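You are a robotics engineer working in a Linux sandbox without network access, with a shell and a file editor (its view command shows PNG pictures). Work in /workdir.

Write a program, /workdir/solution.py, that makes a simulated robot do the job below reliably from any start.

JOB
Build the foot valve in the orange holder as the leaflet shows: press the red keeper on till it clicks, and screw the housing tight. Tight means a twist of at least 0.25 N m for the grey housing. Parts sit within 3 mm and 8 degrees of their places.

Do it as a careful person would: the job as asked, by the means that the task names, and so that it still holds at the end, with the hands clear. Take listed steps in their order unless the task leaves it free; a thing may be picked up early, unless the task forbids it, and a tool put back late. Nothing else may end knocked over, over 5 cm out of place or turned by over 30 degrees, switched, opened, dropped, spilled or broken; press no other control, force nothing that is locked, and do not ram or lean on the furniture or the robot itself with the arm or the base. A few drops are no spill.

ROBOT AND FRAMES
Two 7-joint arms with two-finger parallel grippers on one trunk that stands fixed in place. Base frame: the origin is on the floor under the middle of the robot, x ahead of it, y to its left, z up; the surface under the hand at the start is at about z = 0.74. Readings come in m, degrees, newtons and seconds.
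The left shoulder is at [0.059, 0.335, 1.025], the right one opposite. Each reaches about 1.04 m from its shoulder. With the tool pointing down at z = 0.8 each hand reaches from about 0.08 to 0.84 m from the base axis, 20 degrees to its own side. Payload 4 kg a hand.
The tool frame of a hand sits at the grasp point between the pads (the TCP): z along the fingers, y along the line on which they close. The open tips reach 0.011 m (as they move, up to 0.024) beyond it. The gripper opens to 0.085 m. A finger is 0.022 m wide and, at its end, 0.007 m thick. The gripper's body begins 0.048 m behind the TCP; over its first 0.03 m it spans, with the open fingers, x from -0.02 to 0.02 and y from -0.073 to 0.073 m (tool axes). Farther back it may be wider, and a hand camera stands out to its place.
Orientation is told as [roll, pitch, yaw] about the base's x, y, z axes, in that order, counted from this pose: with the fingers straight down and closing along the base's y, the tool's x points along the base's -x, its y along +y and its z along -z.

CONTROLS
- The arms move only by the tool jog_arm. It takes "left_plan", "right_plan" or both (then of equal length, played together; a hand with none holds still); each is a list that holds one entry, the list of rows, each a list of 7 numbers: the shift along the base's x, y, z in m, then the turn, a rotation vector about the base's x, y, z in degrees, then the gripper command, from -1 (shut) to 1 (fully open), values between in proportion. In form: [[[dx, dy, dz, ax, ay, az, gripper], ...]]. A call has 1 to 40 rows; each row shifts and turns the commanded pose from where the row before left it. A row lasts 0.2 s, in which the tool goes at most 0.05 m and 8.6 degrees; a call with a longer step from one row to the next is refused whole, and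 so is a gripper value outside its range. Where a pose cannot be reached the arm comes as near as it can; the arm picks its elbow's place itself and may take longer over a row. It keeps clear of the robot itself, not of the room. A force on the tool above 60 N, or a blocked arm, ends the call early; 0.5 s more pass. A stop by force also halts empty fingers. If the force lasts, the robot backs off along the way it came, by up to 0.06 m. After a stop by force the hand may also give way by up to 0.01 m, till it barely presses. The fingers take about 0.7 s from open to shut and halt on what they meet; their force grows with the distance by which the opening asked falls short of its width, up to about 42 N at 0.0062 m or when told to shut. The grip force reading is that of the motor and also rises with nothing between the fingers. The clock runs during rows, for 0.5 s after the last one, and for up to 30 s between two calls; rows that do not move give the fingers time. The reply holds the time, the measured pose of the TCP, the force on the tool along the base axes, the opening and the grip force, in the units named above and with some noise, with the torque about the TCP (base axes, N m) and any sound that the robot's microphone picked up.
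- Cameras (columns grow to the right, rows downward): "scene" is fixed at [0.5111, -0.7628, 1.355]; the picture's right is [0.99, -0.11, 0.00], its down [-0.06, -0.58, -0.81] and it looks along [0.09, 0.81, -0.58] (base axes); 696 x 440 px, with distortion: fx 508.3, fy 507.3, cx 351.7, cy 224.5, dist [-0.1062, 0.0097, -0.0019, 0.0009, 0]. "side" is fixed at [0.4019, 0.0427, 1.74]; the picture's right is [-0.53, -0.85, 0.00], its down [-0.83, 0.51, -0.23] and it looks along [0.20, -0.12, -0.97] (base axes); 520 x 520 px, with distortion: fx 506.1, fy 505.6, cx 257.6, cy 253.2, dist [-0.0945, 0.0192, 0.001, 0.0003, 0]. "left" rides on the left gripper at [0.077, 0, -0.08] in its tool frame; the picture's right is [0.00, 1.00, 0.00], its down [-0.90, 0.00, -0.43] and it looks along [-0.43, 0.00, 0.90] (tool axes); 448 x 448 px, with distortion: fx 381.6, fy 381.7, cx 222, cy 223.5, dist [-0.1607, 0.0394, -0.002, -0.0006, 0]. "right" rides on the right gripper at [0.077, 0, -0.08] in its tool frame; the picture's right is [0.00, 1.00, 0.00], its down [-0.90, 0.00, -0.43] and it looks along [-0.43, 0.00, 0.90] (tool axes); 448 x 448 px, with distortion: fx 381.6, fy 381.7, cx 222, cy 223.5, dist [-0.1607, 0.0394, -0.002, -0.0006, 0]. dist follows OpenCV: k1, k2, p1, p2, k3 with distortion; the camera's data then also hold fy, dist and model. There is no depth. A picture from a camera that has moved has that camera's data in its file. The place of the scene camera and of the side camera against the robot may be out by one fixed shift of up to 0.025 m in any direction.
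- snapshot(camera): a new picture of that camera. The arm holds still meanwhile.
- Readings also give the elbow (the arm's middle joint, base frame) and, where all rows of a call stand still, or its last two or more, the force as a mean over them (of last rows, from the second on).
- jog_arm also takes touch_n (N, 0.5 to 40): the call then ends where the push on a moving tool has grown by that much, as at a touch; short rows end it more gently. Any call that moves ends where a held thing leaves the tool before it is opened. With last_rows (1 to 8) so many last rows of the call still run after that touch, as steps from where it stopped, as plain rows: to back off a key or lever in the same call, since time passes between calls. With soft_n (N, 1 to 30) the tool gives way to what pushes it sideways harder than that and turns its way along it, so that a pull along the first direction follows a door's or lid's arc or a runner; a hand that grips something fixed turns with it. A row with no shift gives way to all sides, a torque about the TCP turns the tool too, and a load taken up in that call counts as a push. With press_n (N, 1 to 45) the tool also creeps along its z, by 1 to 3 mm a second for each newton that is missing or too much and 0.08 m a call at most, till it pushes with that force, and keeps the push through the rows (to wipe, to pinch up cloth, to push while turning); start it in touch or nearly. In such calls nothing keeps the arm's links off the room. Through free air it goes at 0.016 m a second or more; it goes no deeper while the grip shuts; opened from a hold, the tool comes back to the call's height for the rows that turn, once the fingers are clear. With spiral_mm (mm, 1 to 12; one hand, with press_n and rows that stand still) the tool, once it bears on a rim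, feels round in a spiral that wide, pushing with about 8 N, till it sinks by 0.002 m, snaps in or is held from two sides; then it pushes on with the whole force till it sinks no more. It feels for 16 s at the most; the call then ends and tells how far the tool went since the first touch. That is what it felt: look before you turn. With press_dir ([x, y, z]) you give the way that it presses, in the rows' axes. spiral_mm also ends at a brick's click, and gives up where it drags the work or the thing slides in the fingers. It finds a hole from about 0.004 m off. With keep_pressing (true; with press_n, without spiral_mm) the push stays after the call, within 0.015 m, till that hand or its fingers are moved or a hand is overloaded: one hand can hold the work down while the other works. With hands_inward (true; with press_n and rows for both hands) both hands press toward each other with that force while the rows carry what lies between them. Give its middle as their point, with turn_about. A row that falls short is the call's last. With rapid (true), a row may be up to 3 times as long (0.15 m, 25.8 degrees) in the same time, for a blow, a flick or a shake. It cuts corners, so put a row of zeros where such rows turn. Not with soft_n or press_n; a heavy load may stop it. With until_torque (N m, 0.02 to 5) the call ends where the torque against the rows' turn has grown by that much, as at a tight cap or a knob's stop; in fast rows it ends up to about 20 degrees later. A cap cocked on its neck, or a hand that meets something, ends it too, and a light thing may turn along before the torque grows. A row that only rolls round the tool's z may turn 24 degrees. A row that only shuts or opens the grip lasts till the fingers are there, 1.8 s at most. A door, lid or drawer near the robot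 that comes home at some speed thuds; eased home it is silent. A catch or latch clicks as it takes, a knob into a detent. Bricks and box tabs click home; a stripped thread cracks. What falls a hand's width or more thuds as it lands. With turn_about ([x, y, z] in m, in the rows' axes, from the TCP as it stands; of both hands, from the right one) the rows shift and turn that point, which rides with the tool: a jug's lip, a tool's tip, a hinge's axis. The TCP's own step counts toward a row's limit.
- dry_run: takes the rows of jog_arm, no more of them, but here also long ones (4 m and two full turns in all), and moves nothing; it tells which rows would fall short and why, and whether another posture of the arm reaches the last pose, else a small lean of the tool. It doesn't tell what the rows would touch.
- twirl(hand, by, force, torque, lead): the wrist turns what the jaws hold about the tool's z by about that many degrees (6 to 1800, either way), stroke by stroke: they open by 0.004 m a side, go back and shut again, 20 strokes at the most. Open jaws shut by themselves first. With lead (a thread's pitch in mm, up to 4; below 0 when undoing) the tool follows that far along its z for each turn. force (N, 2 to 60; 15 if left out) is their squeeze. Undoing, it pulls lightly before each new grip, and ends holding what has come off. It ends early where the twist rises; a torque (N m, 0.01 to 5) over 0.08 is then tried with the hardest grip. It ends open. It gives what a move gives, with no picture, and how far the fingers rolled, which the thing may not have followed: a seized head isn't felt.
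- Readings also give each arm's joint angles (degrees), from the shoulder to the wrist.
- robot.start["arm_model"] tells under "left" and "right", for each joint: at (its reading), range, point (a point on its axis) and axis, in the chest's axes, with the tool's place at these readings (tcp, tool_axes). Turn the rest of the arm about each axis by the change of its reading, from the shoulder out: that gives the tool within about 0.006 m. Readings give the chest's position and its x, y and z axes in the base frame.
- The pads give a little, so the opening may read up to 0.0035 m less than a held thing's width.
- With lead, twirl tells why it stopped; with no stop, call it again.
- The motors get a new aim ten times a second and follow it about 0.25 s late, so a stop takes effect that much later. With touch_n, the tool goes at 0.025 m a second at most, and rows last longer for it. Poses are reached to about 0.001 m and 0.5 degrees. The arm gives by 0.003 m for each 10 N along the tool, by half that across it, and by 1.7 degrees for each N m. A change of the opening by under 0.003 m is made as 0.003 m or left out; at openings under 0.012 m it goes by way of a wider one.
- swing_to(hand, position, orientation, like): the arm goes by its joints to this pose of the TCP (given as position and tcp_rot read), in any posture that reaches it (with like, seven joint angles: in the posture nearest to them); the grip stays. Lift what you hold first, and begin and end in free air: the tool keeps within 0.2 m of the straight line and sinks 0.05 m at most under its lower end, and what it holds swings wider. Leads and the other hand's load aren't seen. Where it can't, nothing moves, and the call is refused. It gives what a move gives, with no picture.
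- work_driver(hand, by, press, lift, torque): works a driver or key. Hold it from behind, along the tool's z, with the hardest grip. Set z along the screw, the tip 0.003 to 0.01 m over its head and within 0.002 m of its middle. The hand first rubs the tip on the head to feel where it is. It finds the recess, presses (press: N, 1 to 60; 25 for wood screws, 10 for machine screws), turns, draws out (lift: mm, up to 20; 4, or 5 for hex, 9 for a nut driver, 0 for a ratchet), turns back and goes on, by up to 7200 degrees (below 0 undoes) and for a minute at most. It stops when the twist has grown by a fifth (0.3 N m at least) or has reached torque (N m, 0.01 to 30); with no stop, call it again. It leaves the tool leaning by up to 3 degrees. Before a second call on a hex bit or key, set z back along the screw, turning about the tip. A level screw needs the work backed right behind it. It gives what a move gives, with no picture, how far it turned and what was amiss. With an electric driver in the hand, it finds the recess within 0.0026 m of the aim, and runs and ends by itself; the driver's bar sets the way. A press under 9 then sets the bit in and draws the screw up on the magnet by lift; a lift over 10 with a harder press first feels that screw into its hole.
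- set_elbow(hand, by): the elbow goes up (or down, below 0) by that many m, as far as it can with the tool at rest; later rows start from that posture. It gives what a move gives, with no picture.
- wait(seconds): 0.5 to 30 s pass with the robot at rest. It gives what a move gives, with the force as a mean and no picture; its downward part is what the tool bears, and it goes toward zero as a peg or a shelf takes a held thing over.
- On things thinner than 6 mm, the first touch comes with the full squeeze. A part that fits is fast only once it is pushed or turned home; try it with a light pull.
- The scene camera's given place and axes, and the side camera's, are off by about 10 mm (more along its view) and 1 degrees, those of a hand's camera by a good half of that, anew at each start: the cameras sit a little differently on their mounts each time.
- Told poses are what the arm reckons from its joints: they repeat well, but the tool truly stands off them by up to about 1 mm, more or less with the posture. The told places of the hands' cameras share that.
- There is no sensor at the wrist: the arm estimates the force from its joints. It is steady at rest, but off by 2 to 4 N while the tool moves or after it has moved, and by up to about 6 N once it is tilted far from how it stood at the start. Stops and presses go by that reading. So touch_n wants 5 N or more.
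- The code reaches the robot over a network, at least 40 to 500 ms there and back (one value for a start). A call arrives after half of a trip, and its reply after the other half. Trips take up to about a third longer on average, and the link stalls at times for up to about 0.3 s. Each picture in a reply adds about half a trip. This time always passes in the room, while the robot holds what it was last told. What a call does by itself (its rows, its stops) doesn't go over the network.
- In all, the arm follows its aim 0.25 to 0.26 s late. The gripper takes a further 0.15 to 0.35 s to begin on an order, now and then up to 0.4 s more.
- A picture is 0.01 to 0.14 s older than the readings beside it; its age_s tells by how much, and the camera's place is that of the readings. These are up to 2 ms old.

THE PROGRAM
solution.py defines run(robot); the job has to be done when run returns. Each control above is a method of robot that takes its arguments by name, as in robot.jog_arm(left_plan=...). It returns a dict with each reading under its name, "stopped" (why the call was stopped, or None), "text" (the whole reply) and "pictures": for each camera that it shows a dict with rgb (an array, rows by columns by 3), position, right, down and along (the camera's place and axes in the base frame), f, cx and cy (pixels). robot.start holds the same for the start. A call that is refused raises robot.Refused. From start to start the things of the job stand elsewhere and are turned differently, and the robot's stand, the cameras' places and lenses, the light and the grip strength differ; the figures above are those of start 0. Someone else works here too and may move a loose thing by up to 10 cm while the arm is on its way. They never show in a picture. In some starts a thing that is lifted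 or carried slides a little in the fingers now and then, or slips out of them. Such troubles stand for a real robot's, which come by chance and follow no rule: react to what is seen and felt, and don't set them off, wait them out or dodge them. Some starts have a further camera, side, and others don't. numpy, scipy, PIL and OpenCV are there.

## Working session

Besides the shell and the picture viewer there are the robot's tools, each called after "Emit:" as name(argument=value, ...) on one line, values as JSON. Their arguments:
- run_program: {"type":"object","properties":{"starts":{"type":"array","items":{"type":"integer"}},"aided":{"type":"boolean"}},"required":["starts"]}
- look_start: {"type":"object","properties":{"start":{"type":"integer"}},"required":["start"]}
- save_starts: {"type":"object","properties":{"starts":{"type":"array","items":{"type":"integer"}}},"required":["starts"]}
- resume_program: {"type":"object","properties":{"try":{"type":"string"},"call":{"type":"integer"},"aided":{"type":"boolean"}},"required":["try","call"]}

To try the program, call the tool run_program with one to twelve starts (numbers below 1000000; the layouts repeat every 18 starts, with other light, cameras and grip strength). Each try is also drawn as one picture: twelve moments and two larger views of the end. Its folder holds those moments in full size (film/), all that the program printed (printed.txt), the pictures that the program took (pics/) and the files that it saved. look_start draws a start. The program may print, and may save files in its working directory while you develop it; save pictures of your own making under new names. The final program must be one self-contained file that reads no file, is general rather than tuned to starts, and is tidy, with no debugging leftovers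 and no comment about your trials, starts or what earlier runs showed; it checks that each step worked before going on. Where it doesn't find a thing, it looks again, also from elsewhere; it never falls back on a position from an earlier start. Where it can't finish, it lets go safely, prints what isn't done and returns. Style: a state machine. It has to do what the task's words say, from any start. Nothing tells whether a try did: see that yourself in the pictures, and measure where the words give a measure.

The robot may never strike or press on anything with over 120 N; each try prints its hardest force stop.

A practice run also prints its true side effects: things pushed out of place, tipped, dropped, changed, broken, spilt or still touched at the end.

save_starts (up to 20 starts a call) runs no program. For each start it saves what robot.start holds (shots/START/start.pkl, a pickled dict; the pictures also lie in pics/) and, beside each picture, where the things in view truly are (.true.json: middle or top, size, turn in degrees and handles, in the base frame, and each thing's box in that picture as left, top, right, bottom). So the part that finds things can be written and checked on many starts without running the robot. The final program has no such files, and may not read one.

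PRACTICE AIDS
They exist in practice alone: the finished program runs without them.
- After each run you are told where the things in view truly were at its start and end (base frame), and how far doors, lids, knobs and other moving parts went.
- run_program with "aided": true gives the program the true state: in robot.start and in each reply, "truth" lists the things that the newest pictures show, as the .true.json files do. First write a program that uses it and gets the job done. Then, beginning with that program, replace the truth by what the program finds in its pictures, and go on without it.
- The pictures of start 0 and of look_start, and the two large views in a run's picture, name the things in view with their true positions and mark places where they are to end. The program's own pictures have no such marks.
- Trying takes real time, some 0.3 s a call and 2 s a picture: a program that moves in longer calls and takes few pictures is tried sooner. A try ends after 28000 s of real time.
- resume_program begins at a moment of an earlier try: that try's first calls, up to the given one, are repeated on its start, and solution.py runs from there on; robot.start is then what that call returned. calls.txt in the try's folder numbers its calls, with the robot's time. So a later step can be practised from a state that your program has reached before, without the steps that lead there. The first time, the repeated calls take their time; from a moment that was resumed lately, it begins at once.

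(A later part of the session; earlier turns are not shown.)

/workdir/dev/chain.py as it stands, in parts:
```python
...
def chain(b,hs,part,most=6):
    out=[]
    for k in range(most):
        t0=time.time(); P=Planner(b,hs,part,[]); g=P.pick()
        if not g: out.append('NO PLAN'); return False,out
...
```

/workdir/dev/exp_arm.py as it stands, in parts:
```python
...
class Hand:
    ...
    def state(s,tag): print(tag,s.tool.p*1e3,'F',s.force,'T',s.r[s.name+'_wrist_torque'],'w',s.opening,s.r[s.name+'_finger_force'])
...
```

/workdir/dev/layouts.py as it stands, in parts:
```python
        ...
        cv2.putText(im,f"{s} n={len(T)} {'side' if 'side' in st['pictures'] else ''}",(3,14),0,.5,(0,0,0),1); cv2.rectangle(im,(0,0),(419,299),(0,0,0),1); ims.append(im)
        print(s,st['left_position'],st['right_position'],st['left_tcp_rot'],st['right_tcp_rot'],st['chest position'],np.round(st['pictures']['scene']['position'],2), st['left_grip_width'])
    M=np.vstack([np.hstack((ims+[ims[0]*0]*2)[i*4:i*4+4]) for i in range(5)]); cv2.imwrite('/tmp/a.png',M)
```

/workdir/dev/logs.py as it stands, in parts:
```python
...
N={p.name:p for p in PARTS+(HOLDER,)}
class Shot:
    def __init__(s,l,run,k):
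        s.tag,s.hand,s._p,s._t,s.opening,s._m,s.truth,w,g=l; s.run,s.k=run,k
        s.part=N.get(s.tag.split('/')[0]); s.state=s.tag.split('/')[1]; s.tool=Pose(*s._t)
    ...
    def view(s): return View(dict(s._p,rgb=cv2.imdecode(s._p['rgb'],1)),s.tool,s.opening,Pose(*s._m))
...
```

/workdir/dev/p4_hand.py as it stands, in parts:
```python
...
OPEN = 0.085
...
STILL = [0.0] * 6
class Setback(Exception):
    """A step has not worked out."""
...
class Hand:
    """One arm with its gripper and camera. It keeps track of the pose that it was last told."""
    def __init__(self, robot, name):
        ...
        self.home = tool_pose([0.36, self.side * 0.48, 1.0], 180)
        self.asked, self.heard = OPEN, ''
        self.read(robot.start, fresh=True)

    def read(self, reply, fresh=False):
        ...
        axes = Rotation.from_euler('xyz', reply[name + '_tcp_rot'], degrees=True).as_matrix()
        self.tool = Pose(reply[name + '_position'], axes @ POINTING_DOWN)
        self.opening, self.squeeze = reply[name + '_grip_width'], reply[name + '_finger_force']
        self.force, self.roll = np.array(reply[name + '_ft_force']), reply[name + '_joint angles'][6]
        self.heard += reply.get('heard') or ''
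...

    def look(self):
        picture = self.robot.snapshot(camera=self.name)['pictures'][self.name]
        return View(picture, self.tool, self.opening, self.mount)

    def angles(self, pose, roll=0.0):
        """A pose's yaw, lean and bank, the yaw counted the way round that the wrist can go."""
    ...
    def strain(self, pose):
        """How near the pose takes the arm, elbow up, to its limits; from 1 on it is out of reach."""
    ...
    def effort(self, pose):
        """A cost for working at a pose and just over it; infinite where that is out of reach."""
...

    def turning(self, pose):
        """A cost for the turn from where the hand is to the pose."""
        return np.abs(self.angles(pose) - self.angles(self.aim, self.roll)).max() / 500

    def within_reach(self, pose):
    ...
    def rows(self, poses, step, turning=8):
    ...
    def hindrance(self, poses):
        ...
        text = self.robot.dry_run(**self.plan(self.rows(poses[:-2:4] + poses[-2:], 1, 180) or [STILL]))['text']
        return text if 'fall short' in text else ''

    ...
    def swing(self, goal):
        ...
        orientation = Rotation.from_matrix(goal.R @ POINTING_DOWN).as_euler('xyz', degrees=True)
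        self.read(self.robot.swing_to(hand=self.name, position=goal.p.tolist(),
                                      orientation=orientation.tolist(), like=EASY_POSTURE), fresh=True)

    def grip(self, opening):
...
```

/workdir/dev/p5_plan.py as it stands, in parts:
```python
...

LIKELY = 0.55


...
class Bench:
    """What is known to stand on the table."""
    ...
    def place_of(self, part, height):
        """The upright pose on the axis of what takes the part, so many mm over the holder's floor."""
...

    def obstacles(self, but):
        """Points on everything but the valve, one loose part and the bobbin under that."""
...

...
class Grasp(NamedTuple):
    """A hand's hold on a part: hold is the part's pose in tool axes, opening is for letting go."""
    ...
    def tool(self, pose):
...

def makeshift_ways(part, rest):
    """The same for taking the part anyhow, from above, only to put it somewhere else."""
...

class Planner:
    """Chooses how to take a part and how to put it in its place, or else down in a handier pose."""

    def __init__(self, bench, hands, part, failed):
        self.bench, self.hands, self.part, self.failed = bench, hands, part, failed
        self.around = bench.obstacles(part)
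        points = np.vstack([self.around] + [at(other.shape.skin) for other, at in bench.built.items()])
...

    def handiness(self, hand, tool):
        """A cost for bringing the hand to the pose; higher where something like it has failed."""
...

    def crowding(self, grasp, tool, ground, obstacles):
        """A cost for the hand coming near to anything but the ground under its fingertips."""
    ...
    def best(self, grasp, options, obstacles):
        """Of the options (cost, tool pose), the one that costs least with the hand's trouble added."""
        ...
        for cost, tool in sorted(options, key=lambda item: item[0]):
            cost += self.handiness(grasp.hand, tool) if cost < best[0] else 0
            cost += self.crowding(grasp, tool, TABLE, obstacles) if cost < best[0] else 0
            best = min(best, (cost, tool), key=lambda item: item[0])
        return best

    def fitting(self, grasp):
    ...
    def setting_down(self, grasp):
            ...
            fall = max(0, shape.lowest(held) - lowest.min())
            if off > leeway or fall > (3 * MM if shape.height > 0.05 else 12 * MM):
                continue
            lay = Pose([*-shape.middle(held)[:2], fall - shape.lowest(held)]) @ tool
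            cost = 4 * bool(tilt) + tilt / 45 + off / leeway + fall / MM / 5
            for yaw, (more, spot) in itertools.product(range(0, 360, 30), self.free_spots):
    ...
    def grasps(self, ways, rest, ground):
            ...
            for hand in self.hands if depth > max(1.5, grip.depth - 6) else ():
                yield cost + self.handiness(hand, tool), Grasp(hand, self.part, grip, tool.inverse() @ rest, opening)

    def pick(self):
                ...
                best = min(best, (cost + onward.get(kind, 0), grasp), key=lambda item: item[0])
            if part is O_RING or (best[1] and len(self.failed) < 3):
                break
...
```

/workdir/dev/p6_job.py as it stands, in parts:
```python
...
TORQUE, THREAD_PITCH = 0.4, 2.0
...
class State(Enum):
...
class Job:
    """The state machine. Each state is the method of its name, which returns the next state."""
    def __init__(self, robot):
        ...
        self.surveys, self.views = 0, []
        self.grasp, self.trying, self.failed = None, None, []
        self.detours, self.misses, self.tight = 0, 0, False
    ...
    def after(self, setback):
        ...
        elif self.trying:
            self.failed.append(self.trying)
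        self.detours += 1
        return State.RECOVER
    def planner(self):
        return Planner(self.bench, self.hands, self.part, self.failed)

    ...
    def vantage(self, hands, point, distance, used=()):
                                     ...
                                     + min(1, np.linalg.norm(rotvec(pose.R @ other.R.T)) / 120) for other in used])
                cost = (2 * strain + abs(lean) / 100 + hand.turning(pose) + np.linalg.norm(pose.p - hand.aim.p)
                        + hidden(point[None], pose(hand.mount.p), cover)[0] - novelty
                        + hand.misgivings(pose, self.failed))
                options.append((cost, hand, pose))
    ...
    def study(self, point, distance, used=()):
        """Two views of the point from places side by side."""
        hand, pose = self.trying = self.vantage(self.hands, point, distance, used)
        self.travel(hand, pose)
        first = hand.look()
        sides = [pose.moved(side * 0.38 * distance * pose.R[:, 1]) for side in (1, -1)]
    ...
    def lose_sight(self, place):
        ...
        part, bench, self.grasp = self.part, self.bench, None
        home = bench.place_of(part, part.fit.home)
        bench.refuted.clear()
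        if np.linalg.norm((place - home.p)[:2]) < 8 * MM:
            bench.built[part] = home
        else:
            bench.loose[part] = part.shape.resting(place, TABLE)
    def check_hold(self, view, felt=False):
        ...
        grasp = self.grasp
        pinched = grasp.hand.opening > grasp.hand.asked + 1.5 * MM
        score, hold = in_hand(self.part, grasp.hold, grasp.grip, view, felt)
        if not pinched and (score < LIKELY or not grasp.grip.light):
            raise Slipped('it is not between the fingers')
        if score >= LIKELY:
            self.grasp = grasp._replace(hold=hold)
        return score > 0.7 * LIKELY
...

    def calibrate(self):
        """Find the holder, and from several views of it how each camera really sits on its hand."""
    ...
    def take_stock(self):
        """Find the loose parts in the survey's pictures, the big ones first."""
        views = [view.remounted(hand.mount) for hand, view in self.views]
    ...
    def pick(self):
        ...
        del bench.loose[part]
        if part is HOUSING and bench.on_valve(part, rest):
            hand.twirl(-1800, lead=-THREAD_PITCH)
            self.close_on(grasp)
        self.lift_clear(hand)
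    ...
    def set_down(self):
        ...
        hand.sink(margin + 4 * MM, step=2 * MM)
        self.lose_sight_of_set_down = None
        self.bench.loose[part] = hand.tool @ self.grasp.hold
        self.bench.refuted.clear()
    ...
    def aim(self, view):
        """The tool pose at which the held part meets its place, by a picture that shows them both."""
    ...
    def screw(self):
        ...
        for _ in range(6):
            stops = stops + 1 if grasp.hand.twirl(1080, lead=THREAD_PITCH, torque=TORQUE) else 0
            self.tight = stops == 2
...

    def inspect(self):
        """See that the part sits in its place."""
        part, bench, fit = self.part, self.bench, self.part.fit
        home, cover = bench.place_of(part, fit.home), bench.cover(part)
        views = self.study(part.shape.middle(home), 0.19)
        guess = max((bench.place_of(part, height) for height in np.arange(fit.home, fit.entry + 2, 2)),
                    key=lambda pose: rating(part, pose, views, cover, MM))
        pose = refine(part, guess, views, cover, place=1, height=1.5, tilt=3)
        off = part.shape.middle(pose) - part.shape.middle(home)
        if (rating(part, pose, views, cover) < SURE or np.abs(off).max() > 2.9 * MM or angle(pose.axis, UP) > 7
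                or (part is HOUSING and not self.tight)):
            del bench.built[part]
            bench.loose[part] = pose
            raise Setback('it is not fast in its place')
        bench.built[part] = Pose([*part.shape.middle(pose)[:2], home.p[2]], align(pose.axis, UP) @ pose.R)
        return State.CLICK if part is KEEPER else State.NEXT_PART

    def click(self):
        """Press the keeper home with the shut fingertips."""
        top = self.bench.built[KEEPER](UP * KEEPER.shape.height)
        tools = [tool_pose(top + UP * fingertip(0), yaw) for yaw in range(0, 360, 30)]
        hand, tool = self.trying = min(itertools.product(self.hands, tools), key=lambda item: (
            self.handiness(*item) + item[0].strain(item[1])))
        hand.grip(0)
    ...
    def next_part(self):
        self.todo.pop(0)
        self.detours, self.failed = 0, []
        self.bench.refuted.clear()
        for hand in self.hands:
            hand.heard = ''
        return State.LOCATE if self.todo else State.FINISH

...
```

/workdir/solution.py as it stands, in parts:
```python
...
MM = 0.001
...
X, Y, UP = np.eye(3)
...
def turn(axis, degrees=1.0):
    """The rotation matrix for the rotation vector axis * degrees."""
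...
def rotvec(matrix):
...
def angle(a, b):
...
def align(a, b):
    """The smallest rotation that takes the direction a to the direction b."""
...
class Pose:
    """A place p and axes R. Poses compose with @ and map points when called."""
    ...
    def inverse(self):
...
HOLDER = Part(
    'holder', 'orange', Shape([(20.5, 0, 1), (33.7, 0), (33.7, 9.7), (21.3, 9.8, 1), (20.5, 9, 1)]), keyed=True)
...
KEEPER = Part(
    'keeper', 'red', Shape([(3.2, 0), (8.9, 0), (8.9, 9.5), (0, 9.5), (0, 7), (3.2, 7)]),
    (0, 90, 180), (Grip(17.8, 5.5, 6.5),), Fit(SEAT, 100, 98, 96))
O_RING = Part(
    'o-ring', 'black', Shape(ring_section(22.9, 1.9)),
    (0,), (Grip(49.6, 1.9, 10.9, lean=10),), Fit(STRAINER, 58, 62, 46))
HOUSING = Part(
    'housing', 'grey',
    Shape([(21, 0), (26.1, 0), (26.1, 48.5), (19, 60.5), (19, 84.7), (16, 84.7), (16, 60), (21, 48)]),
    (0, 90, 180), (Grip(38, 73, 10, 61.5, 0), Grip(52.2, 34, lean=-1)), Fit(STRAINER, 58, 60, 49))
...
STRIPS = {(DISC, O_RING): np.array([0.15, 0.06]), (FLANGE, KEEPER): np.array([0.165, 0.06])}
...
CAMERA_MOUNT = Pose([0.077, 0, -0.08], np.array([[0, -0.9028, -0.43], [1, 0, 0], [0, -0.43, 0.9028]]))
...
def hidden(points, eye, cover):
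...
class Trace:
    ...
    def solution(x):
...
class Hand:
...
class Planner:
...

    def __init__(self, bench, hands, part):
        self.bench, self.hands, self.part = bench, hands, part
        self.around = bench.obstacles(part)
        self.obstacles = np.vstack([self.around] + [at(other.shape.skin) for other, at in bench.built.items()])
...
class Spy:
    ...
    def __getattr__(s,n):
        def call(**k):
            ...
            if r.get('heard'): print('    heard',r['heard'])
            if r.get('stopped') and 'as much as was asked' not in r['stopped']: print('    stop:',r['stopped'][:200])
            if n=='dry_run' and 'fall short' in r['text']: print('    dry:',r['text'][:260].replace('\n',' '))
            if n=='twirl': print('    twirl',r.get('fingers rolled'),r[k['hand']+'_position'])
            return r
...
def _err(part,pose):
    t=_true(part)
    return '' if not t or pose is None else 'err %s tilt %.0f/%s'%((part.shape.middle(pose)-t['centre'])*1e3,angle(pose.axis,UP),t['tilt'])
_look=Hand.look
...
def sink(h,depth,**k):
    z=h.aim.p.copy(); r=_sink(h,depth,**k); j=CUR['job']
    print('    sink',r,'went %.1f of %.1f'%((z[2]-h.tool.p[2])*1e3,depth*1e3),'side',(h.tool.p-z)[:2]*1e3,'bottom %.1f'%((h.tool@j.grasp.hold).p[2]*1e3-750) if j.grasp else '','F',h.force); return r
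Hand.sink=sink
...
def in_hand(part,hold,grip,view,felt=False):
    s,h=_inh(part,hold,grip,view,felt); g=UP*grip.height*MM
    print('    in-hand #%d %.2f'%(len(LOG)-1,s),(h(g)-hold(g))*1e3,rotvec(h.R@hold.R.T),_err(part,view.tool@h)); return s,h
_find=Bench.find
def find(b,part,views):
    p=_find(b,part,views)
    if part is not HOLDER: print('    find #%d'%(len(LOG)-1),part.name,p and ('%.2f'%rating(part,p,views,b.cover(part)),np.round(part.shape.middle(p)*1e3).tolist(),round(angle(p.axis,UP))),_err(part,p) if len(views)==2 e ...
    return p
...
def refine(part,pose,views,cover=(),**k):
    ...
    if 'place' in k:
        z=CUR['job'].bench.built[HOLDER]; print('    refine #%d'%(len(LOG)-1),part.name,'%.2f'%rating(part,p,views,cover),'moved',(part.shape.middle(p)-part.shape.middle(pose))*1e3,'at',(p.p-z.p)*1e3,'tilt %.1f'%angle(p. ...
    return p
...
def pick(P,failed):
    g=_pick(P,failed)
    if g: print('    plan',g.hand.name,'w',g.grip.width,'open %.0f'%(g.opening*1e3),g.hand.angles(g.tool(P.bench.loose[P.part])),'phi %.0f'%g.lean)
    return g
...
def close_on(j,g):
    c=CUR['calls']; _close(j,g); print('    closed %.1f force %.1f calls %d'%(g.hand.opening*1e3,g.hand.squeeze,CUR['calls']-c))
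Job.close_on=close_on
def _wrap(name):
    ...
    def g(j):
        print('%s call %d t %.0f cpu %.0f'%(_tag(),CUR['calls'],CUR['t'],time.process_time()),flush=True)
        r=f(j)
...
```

```bash
cd /workdir && python - <<'EOF'
import re
def sub(f,a,b,n=1):
    s=open('dev/'+f).read(); assert s.count(a)>=1,(f,a); open('dev/'+f,'w').write(s.replace(a,b) if n==0 else s.replace(a,b,n))
# hand
sub('p4_hand.py',"        self.asked, self.heard = OPEN, ''\n","        self.asked, self.heard, self.failed = OPEN, '', []\n")
sub('p4_hand.py',"""        picture = self.robot.snapshot(camera=self.name)['pictures'][self.name]
""","""        picture = self.read(self.robot.snapshot(camera=self.name))['pictures'][self.name]
""")
sub('p4_hand.py',"""    def turning(self, pose):
        \"\"\"A cost for the turn from where the hand is to the pose.\"\"\"
        return np.abs(self.angles(pose) - self.angles(self.aim, self.roll)).max() / 500
""","""    def reluctance(self, pose):
        \"\"\"A cost for the turn from where the hand is to the pose, and for each like pose that has failed.\"\"\"
        failures = sum(np.linalg.norm(pose.p - other.p) < 0.04 and np.trace(pose.R @ other.R.T) > 2.8
                       for other in self.failed)
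        return np.abs(self.angles(pose) - self.angles(self.aim, self.roll)).max() / 500 + 2 * failures
""")
s=open('dev/p4_hand.py').read().rstrip('\n')+'''

    def ease_grip(self):
        """Find the opening at which the fingers only just hold a soft part. False if there is none."""
        touching = self.opening
        asked = touching - 0.4 * MM
        for _ in range(14):
            self.grip(touching + 4 * MM)
            self.grip(asked)
            if 0.3 <= self.squeeze <= 0.9:
                return True
            asked += math.copysign(0.1 * MM, self.squeeze - 0.6)
        return False

    def twirl(self, degrees, pitch, torque):
        """Turn the held part along its thread. True where the torque has ended the turn."""
        reply = self.robot.twirl(hand=self.name, by=degrees, force=25, torque=torque,
                                 lead=math.copysign(pitch, degrees))
        return 'rose to the torque' in (self.read(reply, fresh=True)['stopped'] or '')


'''
open('dev/p4_hand.py','w').write(s)
# planner
sub('p5_plan.py',"LIKELY = 0.55\n","LIKELY, SURE = 0.55, 0.7          # ratings from which a part is taken to be where it is sought\nLAST_RESORT = 20\n")
sub('p5_plan.py',"""    def __init__(self, bench, hands, part, failed):
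        self.bench, self.hands, self.part, self.failed = bench, hands, part, failed
""","""    def __init__(self, bench, hands, part):
        self.bench, self.hands, self.part = bench, hands, part
""")
s=open('dev/p5_plan.py').read()
a=s.index("    def handiness("); b=s.index("    def crowding(")
s=s[:a]+s[b:]
s=s.replace("cost += self.handiness(grasp.hand, tool) if cost < best[0] else 0","cost += grasp.hand.effort(tool) + grasp.hand.reluctance(tool) if cost < best[0] else 0")
s=s.replace("""                yield cost + self.handiness(hand, tool), Grasp(hand, self.part, grip, tool.inverse() @ rest, opening)
""","""                yield (cost + hand.effort(tool) + hand.reluctance(tool),
                       Grasp(hand, self.part, grip, tool.inverse() @ rest, opening))
""")
s=s.replace("""            if off > leeway or fall > (3 * MM if shape.height > 0.05 else 12 * MM):
                continue
""","""            tumbles = off > leeway or fall > (3 * MM if shape.height > 0.05 else 12 * MM)
            if tumbles and lean:
                continue
""")
s=s.replace("cost = 4 * bool(tilt) + tilt / 45 + off / leeway + fall / MM / 5","cost = fall / MM / 5 + (LAST_RESORT if tumbles else 4 * bool(tilt) + tilt / 45 + off / leeway)")
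s=s.replace("if part is O_RING or (best[1] and len(self.failed) < 3):","if part is O_RING or (best[0] < LAST_RESORT and sum(len(hand.failed) for hand in self.hands) < 3):")
s=s.replace("""    def obstacles(self, but):""","""    def on_valve(self, place):
        return np.linalg.norm((place - self.built[HOLDER].p)[:2]) < 8 * MM

    def obstacles(self, but):""")
open('dev/p5_plan.py','w').write(s)
# job
f='p6_job.py'
sub(f,"self.grasp, self.trying, self.failed = None, None, []","self.grasp, self.trying = None, None")
sub(f,"""            self.failed.append(self.trying)
""","""            hand, pose = self.trying
            hand.failed.append(pose)
""")
sub(f,"Planner(self.bench, self.hands, self.part, self.failed)","Planner(self.bench, self.hands, self.part)")
sub(f,"""hand.turning(pose) + np.linalg.norm(pose.p - hand.aim.p)
                        + hidden(point[None], pose(hand.mount.p), cover)[0] - novelty
                        + hand.misgivings(pose, self.failed))""","""hand.reluctance(pose) + np.linalg.norm(pose.p - hand.aim.p)
                        + hidden(point[None], pose(hand.mount.p), cover)[0] - novelty)""")
sub(f,"""        home = bench.place_of(part, part.fit.home)
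        bench.refuted.clear()
        if np.linalg.norm((place - home.p)[:2]) < 8 * MM:
            bench.built[part] = home
""","""        bench.refuted.clear()
        if bench.on_valve(place):
            bench.built[part] = bench.place_of(part, part.fit.home)
""")
sub(f,"""        if part is HOUSING and bench.on_valve(part, rest):
            hand.twirl(-1800, lead=-THREAD_PITCH)
""","""        if part is HOUSING and bench.on_valve(rest.p):
            hand.twirl(-1800, THREAD_PITCH, 2 * TORQUE)
""")
sub(f,"grasp.hand.twirl(1080, lead=THREAD_PITCH, torque=TORQUE)","grasp.hand.twirl(1080, THREAD_PITCH, TORQUE)")
sub(f,"        self.lose_sight_of_set_down = None\n","")
s=open('dev/'+f).read()
a=s.index("    def inspect("); b=s.index("    def click(")
s=s[:a]+'''    def inspect(self):
        """See that the part sits in its place; look from elsewhere too before saying that it doesn't."""
        part, bench, fit, used = self.part, self.bench, self.part.fit, []
        home, cover = bench.place_of(part, fit.home), bench.cover(part)
        for _ in range(2):
            views = self.study(part.shape.middle(home), 0.19, used)
            used.append(views[0].tool)
            guess = max((bench.place_of(part, height) for height in np.arange(fit.home, fit.entry + 2, 2)),
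                        key=lambda pose: rating(part, pose, views, cover, MM))
            pose = refine(part, guess, views, cover, place=1, height=1.5, tilt=3)
            middle = part.shape.middle(pose)
            placed = np.abs(middle - part.shape.middle(home)).max() < 2.9 * MM and angle(pose.axis, UP) < 7
            if placed and rating(part, pose, views, cover) > SURE and (self.tight or part is not HOUSING):
                bench.built[part] = Pose([*middle[:2], home.p[2]], align(pose.axis, UP) @ pose.R)
                return State.CLICK if part is KEEPER else State.NEXT_PART
        del bench.built[part]
        bench.loose[part] = pose
        raise Setback('it is not fast in its place')

'''+s[b:]
s=s.replace("""key=lambda item: (
            self.handiness(*item) + item[0].strain(item[1])))""","""key=lambda item: (
            item[0].effort(item[1]) + item[0].reluctance(item[1]) + item[0].strain(item[1])))""")
s=s.replace("""        self.detours, self.failed = 0, []
        self.bench.refuted.clear()
        for hand in self.hands:
            hand.heard = ''
""","""        self.detours, self.bench.refuted = 0, []
        for hand in self.hands:
            hand.heard, hand.failed = '', []
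""")
open('dev/'+f,'w').write(s)
sub('chain.py',"Planner(b,hs,part,[])","Planner(b,hs,part)")
EOF
cat > dev/hooks.py <<'EOF'


# ======================= dev hooks
import pickle, time, traceback, builtins, random
np.set_printoptions(precision=1,suppress=True,linewidth=200)
LOG=[]; CUR={'job':None,'calls':0,'t':0,'truth':{},'file':None,'drop':None,'rng':None}
def say(*a): builtins.print(*a,file=CUR['file'],flush=True)
def print(*a): builtins.print(*[str(x)[:90] for x in a]); say('##',*a)
def _tag():
    j=CUR['job']; return (j.part.name if j.todo else '-')+'/'+j.state.name
class Spy:
    def __init__(s,r): s.r=r; s.start=r.start; s.Refused=r.Refused
    def raw(s,n,**k):
        r=getattr(s.r,n)(**k); CUR['calls']+=1; CUR['t']=r.get('time',CUR['t']); CUR['last']=r
        if n=='snapshot': CUR['pic']=r['pictures'][k['camera']]; CUR['truth']={t['name']:t for t in r.get('truth',[])}
        if r.get('heard'): say('    heard',r['heard'])
        if r.get('stopped') and 'as much as was asked' not in r['stopped']: say('    stop:',r['stopped'][:200],'@',np.array(r['left_position'])*1e3 if 'left_plan' in k or k.get('hand')=='left' else np.array(r['right_position'])*1e3)
        if n=='dry_run' and 'fall short' in r['text']: say('    dry:',r['text'][:260].replace('\n',' '))
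        if n=='twirl': say('    twirl',r.get('fingers rolled'),r[k['hand']+'_position'],r[k['hand']+'_grip_width'])
        if n=='swing_to': say('    swing')
        return r
    def __getattr__(s,n):
        def call(**k):
            j=CUR['job']
            if n=='jog_arm' and j.grasp and CUR['drop'] is not None and j.grasp.hand.name+'_plan' in k and 'touch_n' not in k:
                key=j.grasp.hand.name+'_plan'; rows=k[key][0]
                if CUR['drop']<len(rows):
                    g=rows[0][6]; wide=min(1,2*(j.grasp.hand.opening+0.014)/OPEN-1)
                    s.raw(n,**{key:[(rows[:CUR['drop']]+[r[:6]+[wide] for r in (rows[CUR['drop']:]+[STILL]*4)[:4]])[:40]]})
                    r=dict(s.raw(n,**{key:[[STILL+[wide]]*3]})); CUR['drop']=None
                    say('    FORCED DROP at',np.array(r[key[:-5]+'_position'])*1e3); r['stopped']='forced: left the tool'; return r
                CUR['drop']-=len(rows)
            return s.raw(n,**k)
        return call
def _true(part):
    for n,t in CUR['truth'].items():
        if n.endswith(part.name): return t
def _err(part,pose):
    t=_true(part)
    return '' if not t else 'true %s %s'%(np.array(t['centre'])*1e3,t['tilt']) if pose is None else 'err %s tilt %.0f/%s'%((part.shape.middle(pose)-t['centre'])*1e3,angle(pose.axis,UP),t['tilt'])
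_look=Hand.look
def look(h):
    v=_look(h); j=CUR['job']; p=dict(CUR['pic']); p['rgb']=cv2.imencode('.png',np.ascontiguousarray(p['rgb']))[1]
    LOG.append((_tag(),h.name,p,(h.tool.p,h.tool.R),h.opening,(h.mount.p,h.mount.R),CUR['truth'],
      {k:{a.name:(b.p,b.R) for a,b in d.items()} for k,d in(('built',j.bench.built),('loose',j.bench.loose))},j.grasp and (j.grasp.hold.p,j.grasp.hold.R,j.grasp.grip[:]),
      dict(leaflet=j.bench.leaflet and (j.bench.leaflet.p,j.bench.leaflet.R),strips={k[0].name:(v.p,v.R) for k,v in j.bench.strips.items()},bobbins={k.name:v for k,v in j.bench.bobbins.items()})))
    return v
Hand.look=look
_sink=Hand.sink
def sink(h,depth,**k):
    z=h.aim.p.copy(); r=_sink(h,depth,**k); j=CUR['job']
    say('    sink',r,'went %.1f of %.1f'%((z[2]-h.tool.p[2])*1e3,depth*1e3),'side',(h.tool.p-z)[:2]*1e3,'bottom %.1f'%((h.tool@j.grasp.hold).p[2]*1e3-750) if j.grasp else '','F',h.force); return r
Hand.sink=sink
_follow=Hand.follow
def follow(h,poses,*a,**k):
    try: return _follow(h,poses,*a,**k)
    except Slipped: raise
    except Setback:
        say('    HELD',(h.tool.p-poses[-1].p)*1e3,rotvec(h.tool.R@poses[-1].R.T),'at',h.tool.p*1e3,h.angles(h.tool),'F',h.force,CUR['last'].get(h.name+'_joint angles'),CUR['last']['text'][:150].replace('\n',' ')); raise
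Hand.follow=follow
_inh=in_hand
def in_hand(part,hold,grip,view,felt=False):
    s,h=_inh(part,hold,grip,view,felt); g=UP*grip.height*MM
    say('    in-hand #%d %.2f'%(len(LOG)-1,s),(h(g)-hold(g))*1e3,rotvec(h.R@hold.R.T),_err(part,view.tool@h)); return s,h
_find=Bench.find
def find(b,part,views,**k):
    p=_find(b,part,views,**k)
    if part is not HOLDER: say('    find #%d'%(len(LOG)-1),part.name,p and ('%.2f'%rating(part,p,views,b.cover(part)),np.round(part.shape.middle(p)*1e3).tolist(),round(angle(p.axis,UP))),_err(part,p) if len(views)==2 else '')
    return p
Bench.find=find
_refine=refine
def refine(part,pose,views,cover=(),**k):
    p=_refine(part,pose,views,cover,**k)
    if 'place' in k:
        z=CUR['job'].bench.built[HOLDER]; say('    refine #%d'%(len(LOG)-1),part.name,'%.2f'%rating(part,p,views,cover),'moved',(part.shape.middle(p)-part.shape.middle(pose))*1e3,'at',(p.p-z.p)*1e3,'tilt %.1f'%angle(p.axis,UP),_err(part,p))
    return p
_pick=Planner.pick
def pick(P):
    g=_pick(P)
    if g: say('    plan',g.hand.name,'w',g.grip.width,'' if g.grip in P.part.grips else 'makeshift','open %.0f'%(g.opening*1e3),g.hand.angles(g.tool(P.bench.loose[P.part])),'phi %.0f'%g.lean)
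    return g
Planner.pick=pick
_close=Job.close_on
def close_on(j,g):
    c=CUR['calls']
    try: _close(j,g)
    finally: say('    closed %.1f force %.1f calls %d'%(g.hand.opening*1e3,g.hand.squeeze,CUR['calls']-c))
    name=j.part.name; CUR['drop']=None
    if DROPS.get(name,0)>0 and CUR['rng'].random()<DROPS[name]: CUR['drop']=CUR['rng'].randint(4,32); DROPS[name]-=0.7
Job.close_on=close_on
def _wrap(name):
    f=getattr(Job,name)
    def g(j):
        say('%s call %d t %.0f cpu %.0f'%(_tag(),CUR['calls'],CUR['t'],time.process_time()))
        r=f(j)
        if name=='calibrate': say('    holder',j.bench.built[HOLDER].p*1e3,*[np.r_[(h.mount.p-CAMERA_MOUNT.p)*1e3,rotvec(h.mount.R@CAMERA_MOUNT.R.T)] for h in j.hands])
        return r
    setattr(Job,name,g)
for _s in State:
    if _s is not State.END: _wrap(_s.name.lower())
def run(robot):
    global DROPS
    DROPS=dict(DROPS0); LOG.clear(); CUR.update(file=open('trace.txt','w'),calls=0,drop=None,rng=random.Random(int(np.asarray(robot.start['pictures']['left']['rgb']).sum())+SEED))
    j=CUR['job']=Job(Spy(robot))
    try: j.run()
    except Exception: builtins.print('CRASH',traceback.format_exc()); say('CRASH',traceback.format_exc())
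    finally: pickle.dump(LOG,open('log.pkl','wb')); CUR['file'].close()
EOF
cat > dev/cfg.py <<'EOF'
DROPS0={}; SEED=0
EOF
cat > dev/mk.sh <<'EOF'
#!/bin/sh
cd /workdir; if [ "$1" = final ]; then cat dev/p[0-9]*.py > solution.py; else cat dev/p[0-9]*.py dev/hooks.py dev/cfg.py > solution.py; fi; python -c "import solution" && rm -rf __pycache__
EOF
python - <<'EOF'
s=open('/workdir/dev/logs.py').read()
s=s.replace("s.truth,w,g=l; s.run,s.k=run,k","s.truth,w,g=l[:9]; s.run,s.k=run,k; s.more=l[9] if len(l)>9 else None")
s=s.replace("""        return b
""","""        if s.more:
            b.leaflet=s.more['leaflet'] and Pose(*s.more['leaflet']); b.bobbins={N[n]:p for n,p in s.more['bobbins'].items()}
            b.strips={[k for k in STRIPS if k[0].name==n][0]:Pose(*p) for n,p in s.more['strips'].items()}
        return b
""")
open('/workdir/dev/logs.py','w').write(s)
EOF
dev/mk.sh && grep -n "turning\|handiness" dev/p*.py; tail -c 50 dev/p[0-5]*.py | cat -A | grep -c '^\$$'; time python dev/chain.py
```

```text
dev/p4_hand.py:126:    def rows(self, poses, step, turning=8):
dev/p4_hand.py:130:            count = math.ceil(max(np.linalg.norm(shift) / step, np.linalg.norm(spin) / turning) - 1e-6)
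17
0 stra l41 0>0 | seat r6 -15>-15 | disc l32 0>0 | flan l14 -10>-10 | spri r12 0>0 | keep r18 -5>-5 | o-ri l50 0>0 | hous r52 0>0 t90+0 (2s), r52 35>-55 t0+0 (7s), l38 0>0
1 stra r41 0>0 | seat r6 0>0 | disc l32 0>0 | flan r14 0>0 | spri r12 0>0 | keep r18 0>0 | o-ri l50 0>0 | hous r52 35>-55 t0+0 (3s), r38 0>0
2 stra l41 0>0 | seat l6 0>0 | disc l32 0>0 | flan r14 0>0 | spri l12 0>0 | keep r18 0>0 | o-ri l50 0>0 | hous r52 35>-55 t0+0 (4s), r38 0>0
3 stra l41 0>0 | seat r6 0>0 | disc l32 0>0 | flan r14 0>0 | spri r12 0>0 | keep r18 0>0 | o-ri l50 0>0 | hous l52 35>-55 t0+0 (6s), l38 0>0
4 stra r41 -10>-10 | seat r6 0>0 | disc l32 0>0 | flan r14 0>0 | spri r12 0>0 | keep r18 0>0 | o-ri l50 0>0 | hous l52 35>-55 t0+0 (5s), r38 0>0
5 stra l41 0>0 | seat r6 0>0 | disc l32 0>0 | flan r14 0>0 | spri r12 0>0 | keep r18 0>0 | o-ri l50 0>0 | hous l52 35>-55 t0+0 (7s), r38 0>0
6 stra l41 0>0 | seat r6 -10>-10 | disc l32 0>0 | flan r14 -5>-5 | spri l12 -20>-20 | keep r18 -10>-10 | o-ri l50 0>0 | hous r52 30/-30>-60 t0+0 (3s), l38 0>0
7 stra l41 0>0 | seat r6 0>0 | disc l32 0>0 | flan r14 0>0 | spri r12 0>0 | keep r18 0>0 | o-ri l50 0>0 | hous r52 35>-55 t0+0 (4s), l38 0>0
8 stra l41 0>0 | seat l6 0>0 | disc l32 0>0 | flan l14 0>0 | spri l12 5>-85 | keep r18 -10>-10 | o-ri l50 0>0 | hous r52 35>-55 t0+0 (4s), l38 0>0
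9 stra r41 -10>-10 | seat l6 -5>-5 | disc l32 0>0 | flan r14 0>0 | spri r12 0>0 | keep r18 0>0 | o-ri l50 0>0 | hous r52 35>-55 t0+0 (3s), l38 0>0
10 stra l41 0>0 | seat l6 0>0 | disc l32 0>0 | flan r14 -5>-5 | spri r12 -15>-15 | keep r18 0>0 | o-ri l50 0>0 | hous l52 35>-55 t0+0 (5s), l38 0>0
11 stra l41 0>0 | seat r6 0>0 | disc l32 0>0 | flan l14 0>0 | spri l12 0>0 | keep r18 0>0 | o-ri l50 0>0 | hous r52 35>-55 t0+0 (5s), r38 0>0
12 stra l41 0>0 | seat l6 0>0 | disc l32 0>0 | flan r14 0>0 | spri r12 -5>-5 | keep r18 0>0 | o-ri l50 0>0 | hous r52 25/-15>-60 t5+0 (2s), l38 0>0
13 stra r41 0>0 | seat r6 0>0 | disc l32 0>0 | flan r14 0>0 | spri r12 0>0 | keep r18 0>0 | o-ri l50 0>0 | hous r52 25/15>-60 t5+0 (5s), r38 0>0
14 stra l41 0>0 | seat l6 -10>-10 | disc l32 0>0 | flan l14 0>0 | spri l12 -10>-10 | keep l18 0>0 | o-ri l50 0>0 | hous r52 35>-55 t0+0 (3s), l38 0>0
15 stra l41 0>0 | seat l6 0>0 | disc l32 0>0 | flan l14 0>0 | spri r12 -10>-10 | keep l18 -5>-5 | o-ri l50 0>0 | hous r52 35>-55 t0+0 (3s), l38 0>0
16 stra l41 0>0 | seat r6 0>0 | disc l32 0>0 | flan r14 0>0 | spri r12 0>0 | keep r18 0>0 | o-ri l50 0>0 | hous l52 35>-55 t0+0 (6s), l38 0>0
17 stra l41 0>0 | seat r6 -10>-10 | disc l32 0>0 | flan l14 0>0 | spri l12 -5>-5 | keep r18 -5>-5 | o-ri l50 0>0 | hous r52 30>-55 t5+0 (5s), l38 0>0
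real	3m5.020s
user	3m0.853s
sys	0m3.694s
```

Emit:
run_program(starts=[8,0,1,6], aided=true)

```text
start 8: the program ran to its end; ended at 20 s after 5 calls; force stops 0; side effects: none; picture: runs/027_start8/film.png
truly, at the start (base frame, m): blue strainer middle [0.576, 0.031, 0.769], turned 48.0 degrees; stemmed seat middle [0.578, 0.368, 0.764], turned 45.0 degrees; rubber disc middle [0.676, 0.31, 0.761], turned -101.0 degrees; brass flange middle [0.703, 0.047, 0.764], turned -93.0 degrees; steel spring middle [0.652, -0.051, 0.746], turned 88.0 degrees; black o-ring middle [0.69, 0.384, 0.761], turned -101.0 degrees; red keeper middle [0.698, -0.062, 0.764], turned -93.0 degrees; grey housing middle [0.457, 0.082, 0.766], turned 152.0 degrees; short bobbin strip middle [0.683, 0.347, 0.751], turned -101.0 degrees; long bobbin strip middle [0.7, -0.008, 0.751], turned -93.0 degrees
truly, at the end (base frame, m): blue strainer middle [0.576, 0.031, 0.769], turned 48.0 degrees; stemmed seat middle [0.578, 0.368, 0.764], turned 45.0 degrees; rubber disc middle [0.676, 0.31, 0.761], turned -101.0 degrees; brass flange middle [0.703, 0.047, 0.764], turned -93.0 degrees; steel spring middle [0.652, -0.051, 0.746], turned 88.0 degrees; black o-ring middle [0.69, 0.384, 0.761], turned -101.0 degrees; red keeper middle [0.698, -0.062, 0.764], turned -93.0 degrees; grey housing middle [0.457, 0.082, 0.766], turned 152.0 degrees; short bobbin strip middle [0.683, 0.347, 0.751], turned -101.0 degrees
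CRASH Traceback (most recent call last):
  File "solution.py", line 1719, in run
    try: j.run()
         ~~~~~^^
  File "solution.py", line 1213, in run
    self.state = getattr(self, self.state.name.lower())()
                 ~~~~~~~~~~~~~~~~~~~~~~~~~~~~~~~~~~~~~~^^
  File "solution.py", line 1709, in g
    r=f(j)
  File "solution.py", line 1339, in survey
    self.views.append((hand, hand.look()))
                             ~~~~~~~~~^^
  File "solution.py", line 1657, in look
    v=_look(h); j=CUR['job']; p=dict(CUR['pic']); p['rgb']=cv2.imencode('.png',np.ascontiguousarray(p['rgb']))[1]
  File "solution.py", line 750, in look
    picture = self.read(self.robot.snapshot(camera=self.name))['pictures'][self.name]
              ~~~~~~~~~^^^^^^^^^^^^^^^^^^^^^^^^^^^^^^^^^^^^^^^
  File "solution.py", line 738, in read
    axes = Rotation.from_euler('xyz', reply[name + '_tcp_rot'], degrees=True).as_matrix()
                                      ~~~~~^^^^^^^^^^^^^^^^^^^
KeyError: 'left_tcp_rot'

start 0: the program ran to its end; ended at 16 s after 5 calls; force stops 0; side effects: none; picture: runs/027_start0/film.png
truly, at the start (base frame, m): blue strainer middle [0.503, -0.02, 0.769], turned 80.0 degrees; stemmed seat middle [0.798, -0.114, 0.764], turned 73.0 degrees; rubber disc middle [0.592, 0.197, 0.761], turned -88.0 degrees; brass flange middle [0.718, 0.003, 0.764], turned -89.0 degrees; steel spring middle [0.613, -0.216, 0.747], turned -152.0 degrees; black o-ring middle [0.59, 0.271, 0.761], turned -88.0 degrees; red keeper middle [0.719, -0.107, 0.764], turned -89.0 degrees; grey housing middle [0.758, -0.338, 0.766], turned 47.0 degrees; short bobbin strip middle [0.591, 0.234, 0.751], turned -88.0 degrees; long bobbin strip middle [0.719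, -0.052, 0.751], turned -89.0 degrees
truly, at the end (base frame, m): blue strainer middle [0.503, -0.02, 0.769], turned 80.0 degrees; stemmed seat middle [0.798, -0.114, 0.764], turned 73.0 degrees; rubber disc middle [0.592, 0.197, 0.761], turned -88.0 degrees; brass flange middle [0.718, 0.003, 0.764], turned -89.0 degrees; steel spring middle [0.613, -0.216, 0.747], turned -152.0 degrees; black o-ring middle [0.59, 0.271, 0.761], turned -88.0 degrees; red keeper middle [0.719, -0.107, 0.764], turned -89.0 degrees; grey housing middle [0.758, -0.338, 0.766], turned 47.0 degrees; short bobbin strip middle [0.591, 0.234, 0.751], turned -88.0 degrees
CRASH Traceback (most recent call last):
  File "solution.py", line 1719, in run
    try: j.run()
         ~~~~~^^
  File "solution.py", line 1213, in run
    self.state = getattr(self, self.state.name.lower())()
                 ~~~~~~~~~~~~~~~~~~~~~~~~~~~~~~~~~~~~~~^^
  File "solution.py", line 1709, in g
    r=f(j)
  File "solution.py", line 1339, in survey
    self.views.append((hand, hand.look()))
                             ~~~~~~~~~^^
  File "solution.py", line 1657, in look
    v=_look(h); j=CUR['job']; p=dict(CUR['pic']); p['rgb']=cv2.imencode('.png',np.ascontiguousarray(p['rgb']))[1]
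  File "solution.py", line 750, in look
    picture = self.read(self.robot.snapshot(camera=self.name))['pictures'][self.name]
              ~~~~~~~~~^^^^^^^^^^^^^^^^^^^^^^^^^^^^^^^^^^^^^^^
  File "solution.py", line 738, in read
    axes = Rotation.from_euler('xyz', reply[name + '_tcp_rot'], degrees=True).as_matrix()
                                      ~~~~~^^^^^^^^^^^^^^^^^^^
KeyError: 'left_tcp_rot'

start 1: the program ran to its end; ended at 19 s after 5 calls; force stops 0; side effects: none; picture: runs/027_start1/film.png
truly, at the start (base frame, m): blue strainer middle [0.39, -0.079, 0.769], turned 180.0 degrees; stemmed seat middle [0.686, -0.154, 0.764], turned -43.0 degrees; rubber disc middle [0.549, 0.13, 0.761], turned -76.0 degrees; brass flange middle [0.608, -0.124, 0.764], turned -106.0 degrees; steel spring middle [0.457, -0.271, 0.747], turned 78.0 degrees; black o-ring middle [0.532, 0.203, 0.761], turned -76.0 degrees; red keeper middle [0.578, -0.23, 0.764], turned -106.0 degrees; grey housing middle [0.41, -0.375, 0.766], turned -41.0 degrees; short bobbin strip middle [0.541, 0.166, 0.751], turned -76.0 degrees; long bobbin strip middle [0.593, -0.177, 0.751], turned -106.0 degrees
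truly, at the end (base frame, m): blue strainer middle [0.39, -0.079, 0.769], turned 180.0 degrees; stemmed seat middle [0.686, -0.154, 0.764], turned -43.0 degrees; rubber disc middle [0.549, 0.13, 0.761], turned -76.0 degrees; brass flange middle [0.608, -0.124, 0.764], turned -106.0 degrees; steel spring middle [0.457, -0.271, 0.747], turned 78.0 degrees; black o-ring middle [0.532, 0.203, 0.761], turned -76.0 degrees; red keeper middle [0.578, -0.23, 0.764], turned -106.0 degrees; grey housing middle [0.41, -0.375, 0.766], turned -41.0 degrees; short bobbin strip middle [0.541, 0.166, 0.751], turned -76.0 degrees
CRASH Traceback (most recent call last):
  File "solution.py", line 1719, in run
    try: j.run()
         ~~~~~^^
  File "solution.py", line 1213, in run
    self.state = getattr(self, self.state.name.lower())()
                 ~~~~~~~~~~~~~~~~~~~~~~~~~~~~~~~~~~~~~~^^
  File "solution.py", line 1709, in g
    r=f(j)
  File "solution.py", line 1339, in survey
    self.views.append((hand, hand.look()))
                             ~~~~~~~~~^^
  File "solution.py", line 1657, in look
    v=_look(h); j=CUR['job']; p=dict(CUR['pic']); p['rgb']=cv2.imencode('.png',np.ascontiguousarray(p['rgb']))[1]
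  File "solution.py", line 750, in look
    picture = self.read(self.robot.snapshot(camera=self.name))['pictures'][self.name]
              ~~~~~~~~~^^^^^^^^^^^^^^^^^^^^^^^^^^^^^^^^^^^^^^^
  File "solution.py", line 738, in read
    axes = Rotation.from_euler('xyz', reply[name + '_tcp_rot'], degrees=True).as_matrix()
                                      ~~~~~^^^^^^^^^^^^^^^^^^^
KeyError: 'left_tcp_rot'

start 6: the program ran to its end; ended at 18 s after 5 calls; force stops 0; side effects: none; picture: runs/027_start6/film.png
truly, at the start (base frame, m): blue strainer middle [0.58, -0.014, 0.769], turned 107.0 degrees; stemmed seat middle [0.683, -0.26, 0.764], turned 1.0 degrees; rubber disc middle [0.721, 0.243, 0.761], turned -103.0 degrees; brass flange middle [0.708, -0.059, 0.764], turned -103.0 degrees; steel spring middle [0.837, 0.119, 0.747], turned 81.0 degrees; black o-ring middle [0.738, 0.316, 0.761], turned -103.0 degrees; red keeper middle [0.684, -0.166, 0.764], turned -103.0 degrees; grey housing middle [0.849, -0.009, 0.766], turned -89.0 degrees; long bobbin strip middle [0.696, -0.113, 0.751], turned -103.0 degrees; short bobbin strip middle [0.73, 0.279, 0.751], turned -103.0 degrees
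truly, at the end (base frame, m): blue strainer middle [0.58, -0.014, 0.769], turned 107.0 degrees; stemmed seat middle [0.683, -0.26, 0.764], turned 1.0 degrees; rubber disc middle [0.721, 0.243, 0.761], turned -103.0 degrees; brass flange middle [0.708, -0.059, 0.764], turned -103.0 degrees; steel spring middle [0.837, 0.119, 0.747], turned 81.0 degrees; black o-ring middle [0.738, 0.316, 0.761], turned -103.0 degrees; red keeper middle [0.684, -0.166, 0.764], turned -103.0 degrees; grey housing middle [0.849, -0.009, 0.766], turned -89.0 degrees; short bobbin strip middle [0.73, 0.279, 0.751], turned -103.0 degrees
CRASH Traceback (most recent call last):
  File "solution.py", line 1719, in run
    try: j.run()
         ~~~~~^^
  File "solution.py", line 1213, in run
    self.state = getattr(self, self.state.name.lower())()
                 ~~~~~~~~~~~~~~~~~~~~~~~~~~~~~~~~~~~~~~^^
  File "solution.py", line 1709, in g
    r=f(j)
  File "solution.py", line 1339, in survey
    self.views.append((hand, hand.look()))
                             ~~~~~~~~~^^
  File "solution.py", line 1657, in look
    v=_look(h); j=CUR['job']; p=dict(CUR['pic']); p['rgb']=cv2.imencode('.png',np.ascontiguousarray(p['rgb']))[1]
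  File "solution.py", line 750, in look
    picture = self.read(self.robot.snapshot(camera=self.name))['pictures'][self.name]
              ~~~~~~~~~^^^^^^^^^^^^^^^^^^^^^^^^^^^^^^^^^^^^^^^
  File "solution.py", line 738, in read
    axes = Rotation.from_euler('xyz', reply[name + '_tcp_rot'], degrees=True).as_matrix()
                                      ~~~~~^^^^^^^^^^^^^^^^^^^
KeyError: 'left_tcp_rot'
```

```bash
cd /workdir && cat > dev/sub.py <<'EOF'
def sub(f,a,b):
    import glob; f=glob.glob('/workdir/dev/'+f+'*.py')[0]
    s=open(f).read(); assert s.count(a)==1,(f,s.count(a),a); open(f,'w').write(s.replace(a,b))
def between(f,a,b,new):
    import glob; f=glob.glob('/workdir/dev/'+f+'*.py')[0]
    s=open(f).read(); i=s.index(a); j=s.index(b,i) if b else len(s); open(f,'w').write(s[:i]+new+s[j:])
EOF
python - <<'EOF'
exec(open('dev/sub.py').read())
sub('p4',"self.read(self.robot.snapshot(camera=self.name))['pictures']","self.robot.snapshot(camera=self.name)['pictures']")
sub('p6',"""        pinched = grasp.hand.opening > grasp.hand.asked + 1.5 * MM
        score, hold = in_hand(self.part, grasp.hold, grasp.grip, view, felt)
""","""        score, hold = in_hand(self.part, grasp.hold, grasp.grip, view, felt)
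        if score < LIKELY:
            grasp.hand.jog([STILL])
        pinched = grasp.hand.opening > grasp.hand.asked + 1.5 * MM
""")
EOF
dev/mk.sh; rm -rf runs/027*
```

```text
(no output)
```

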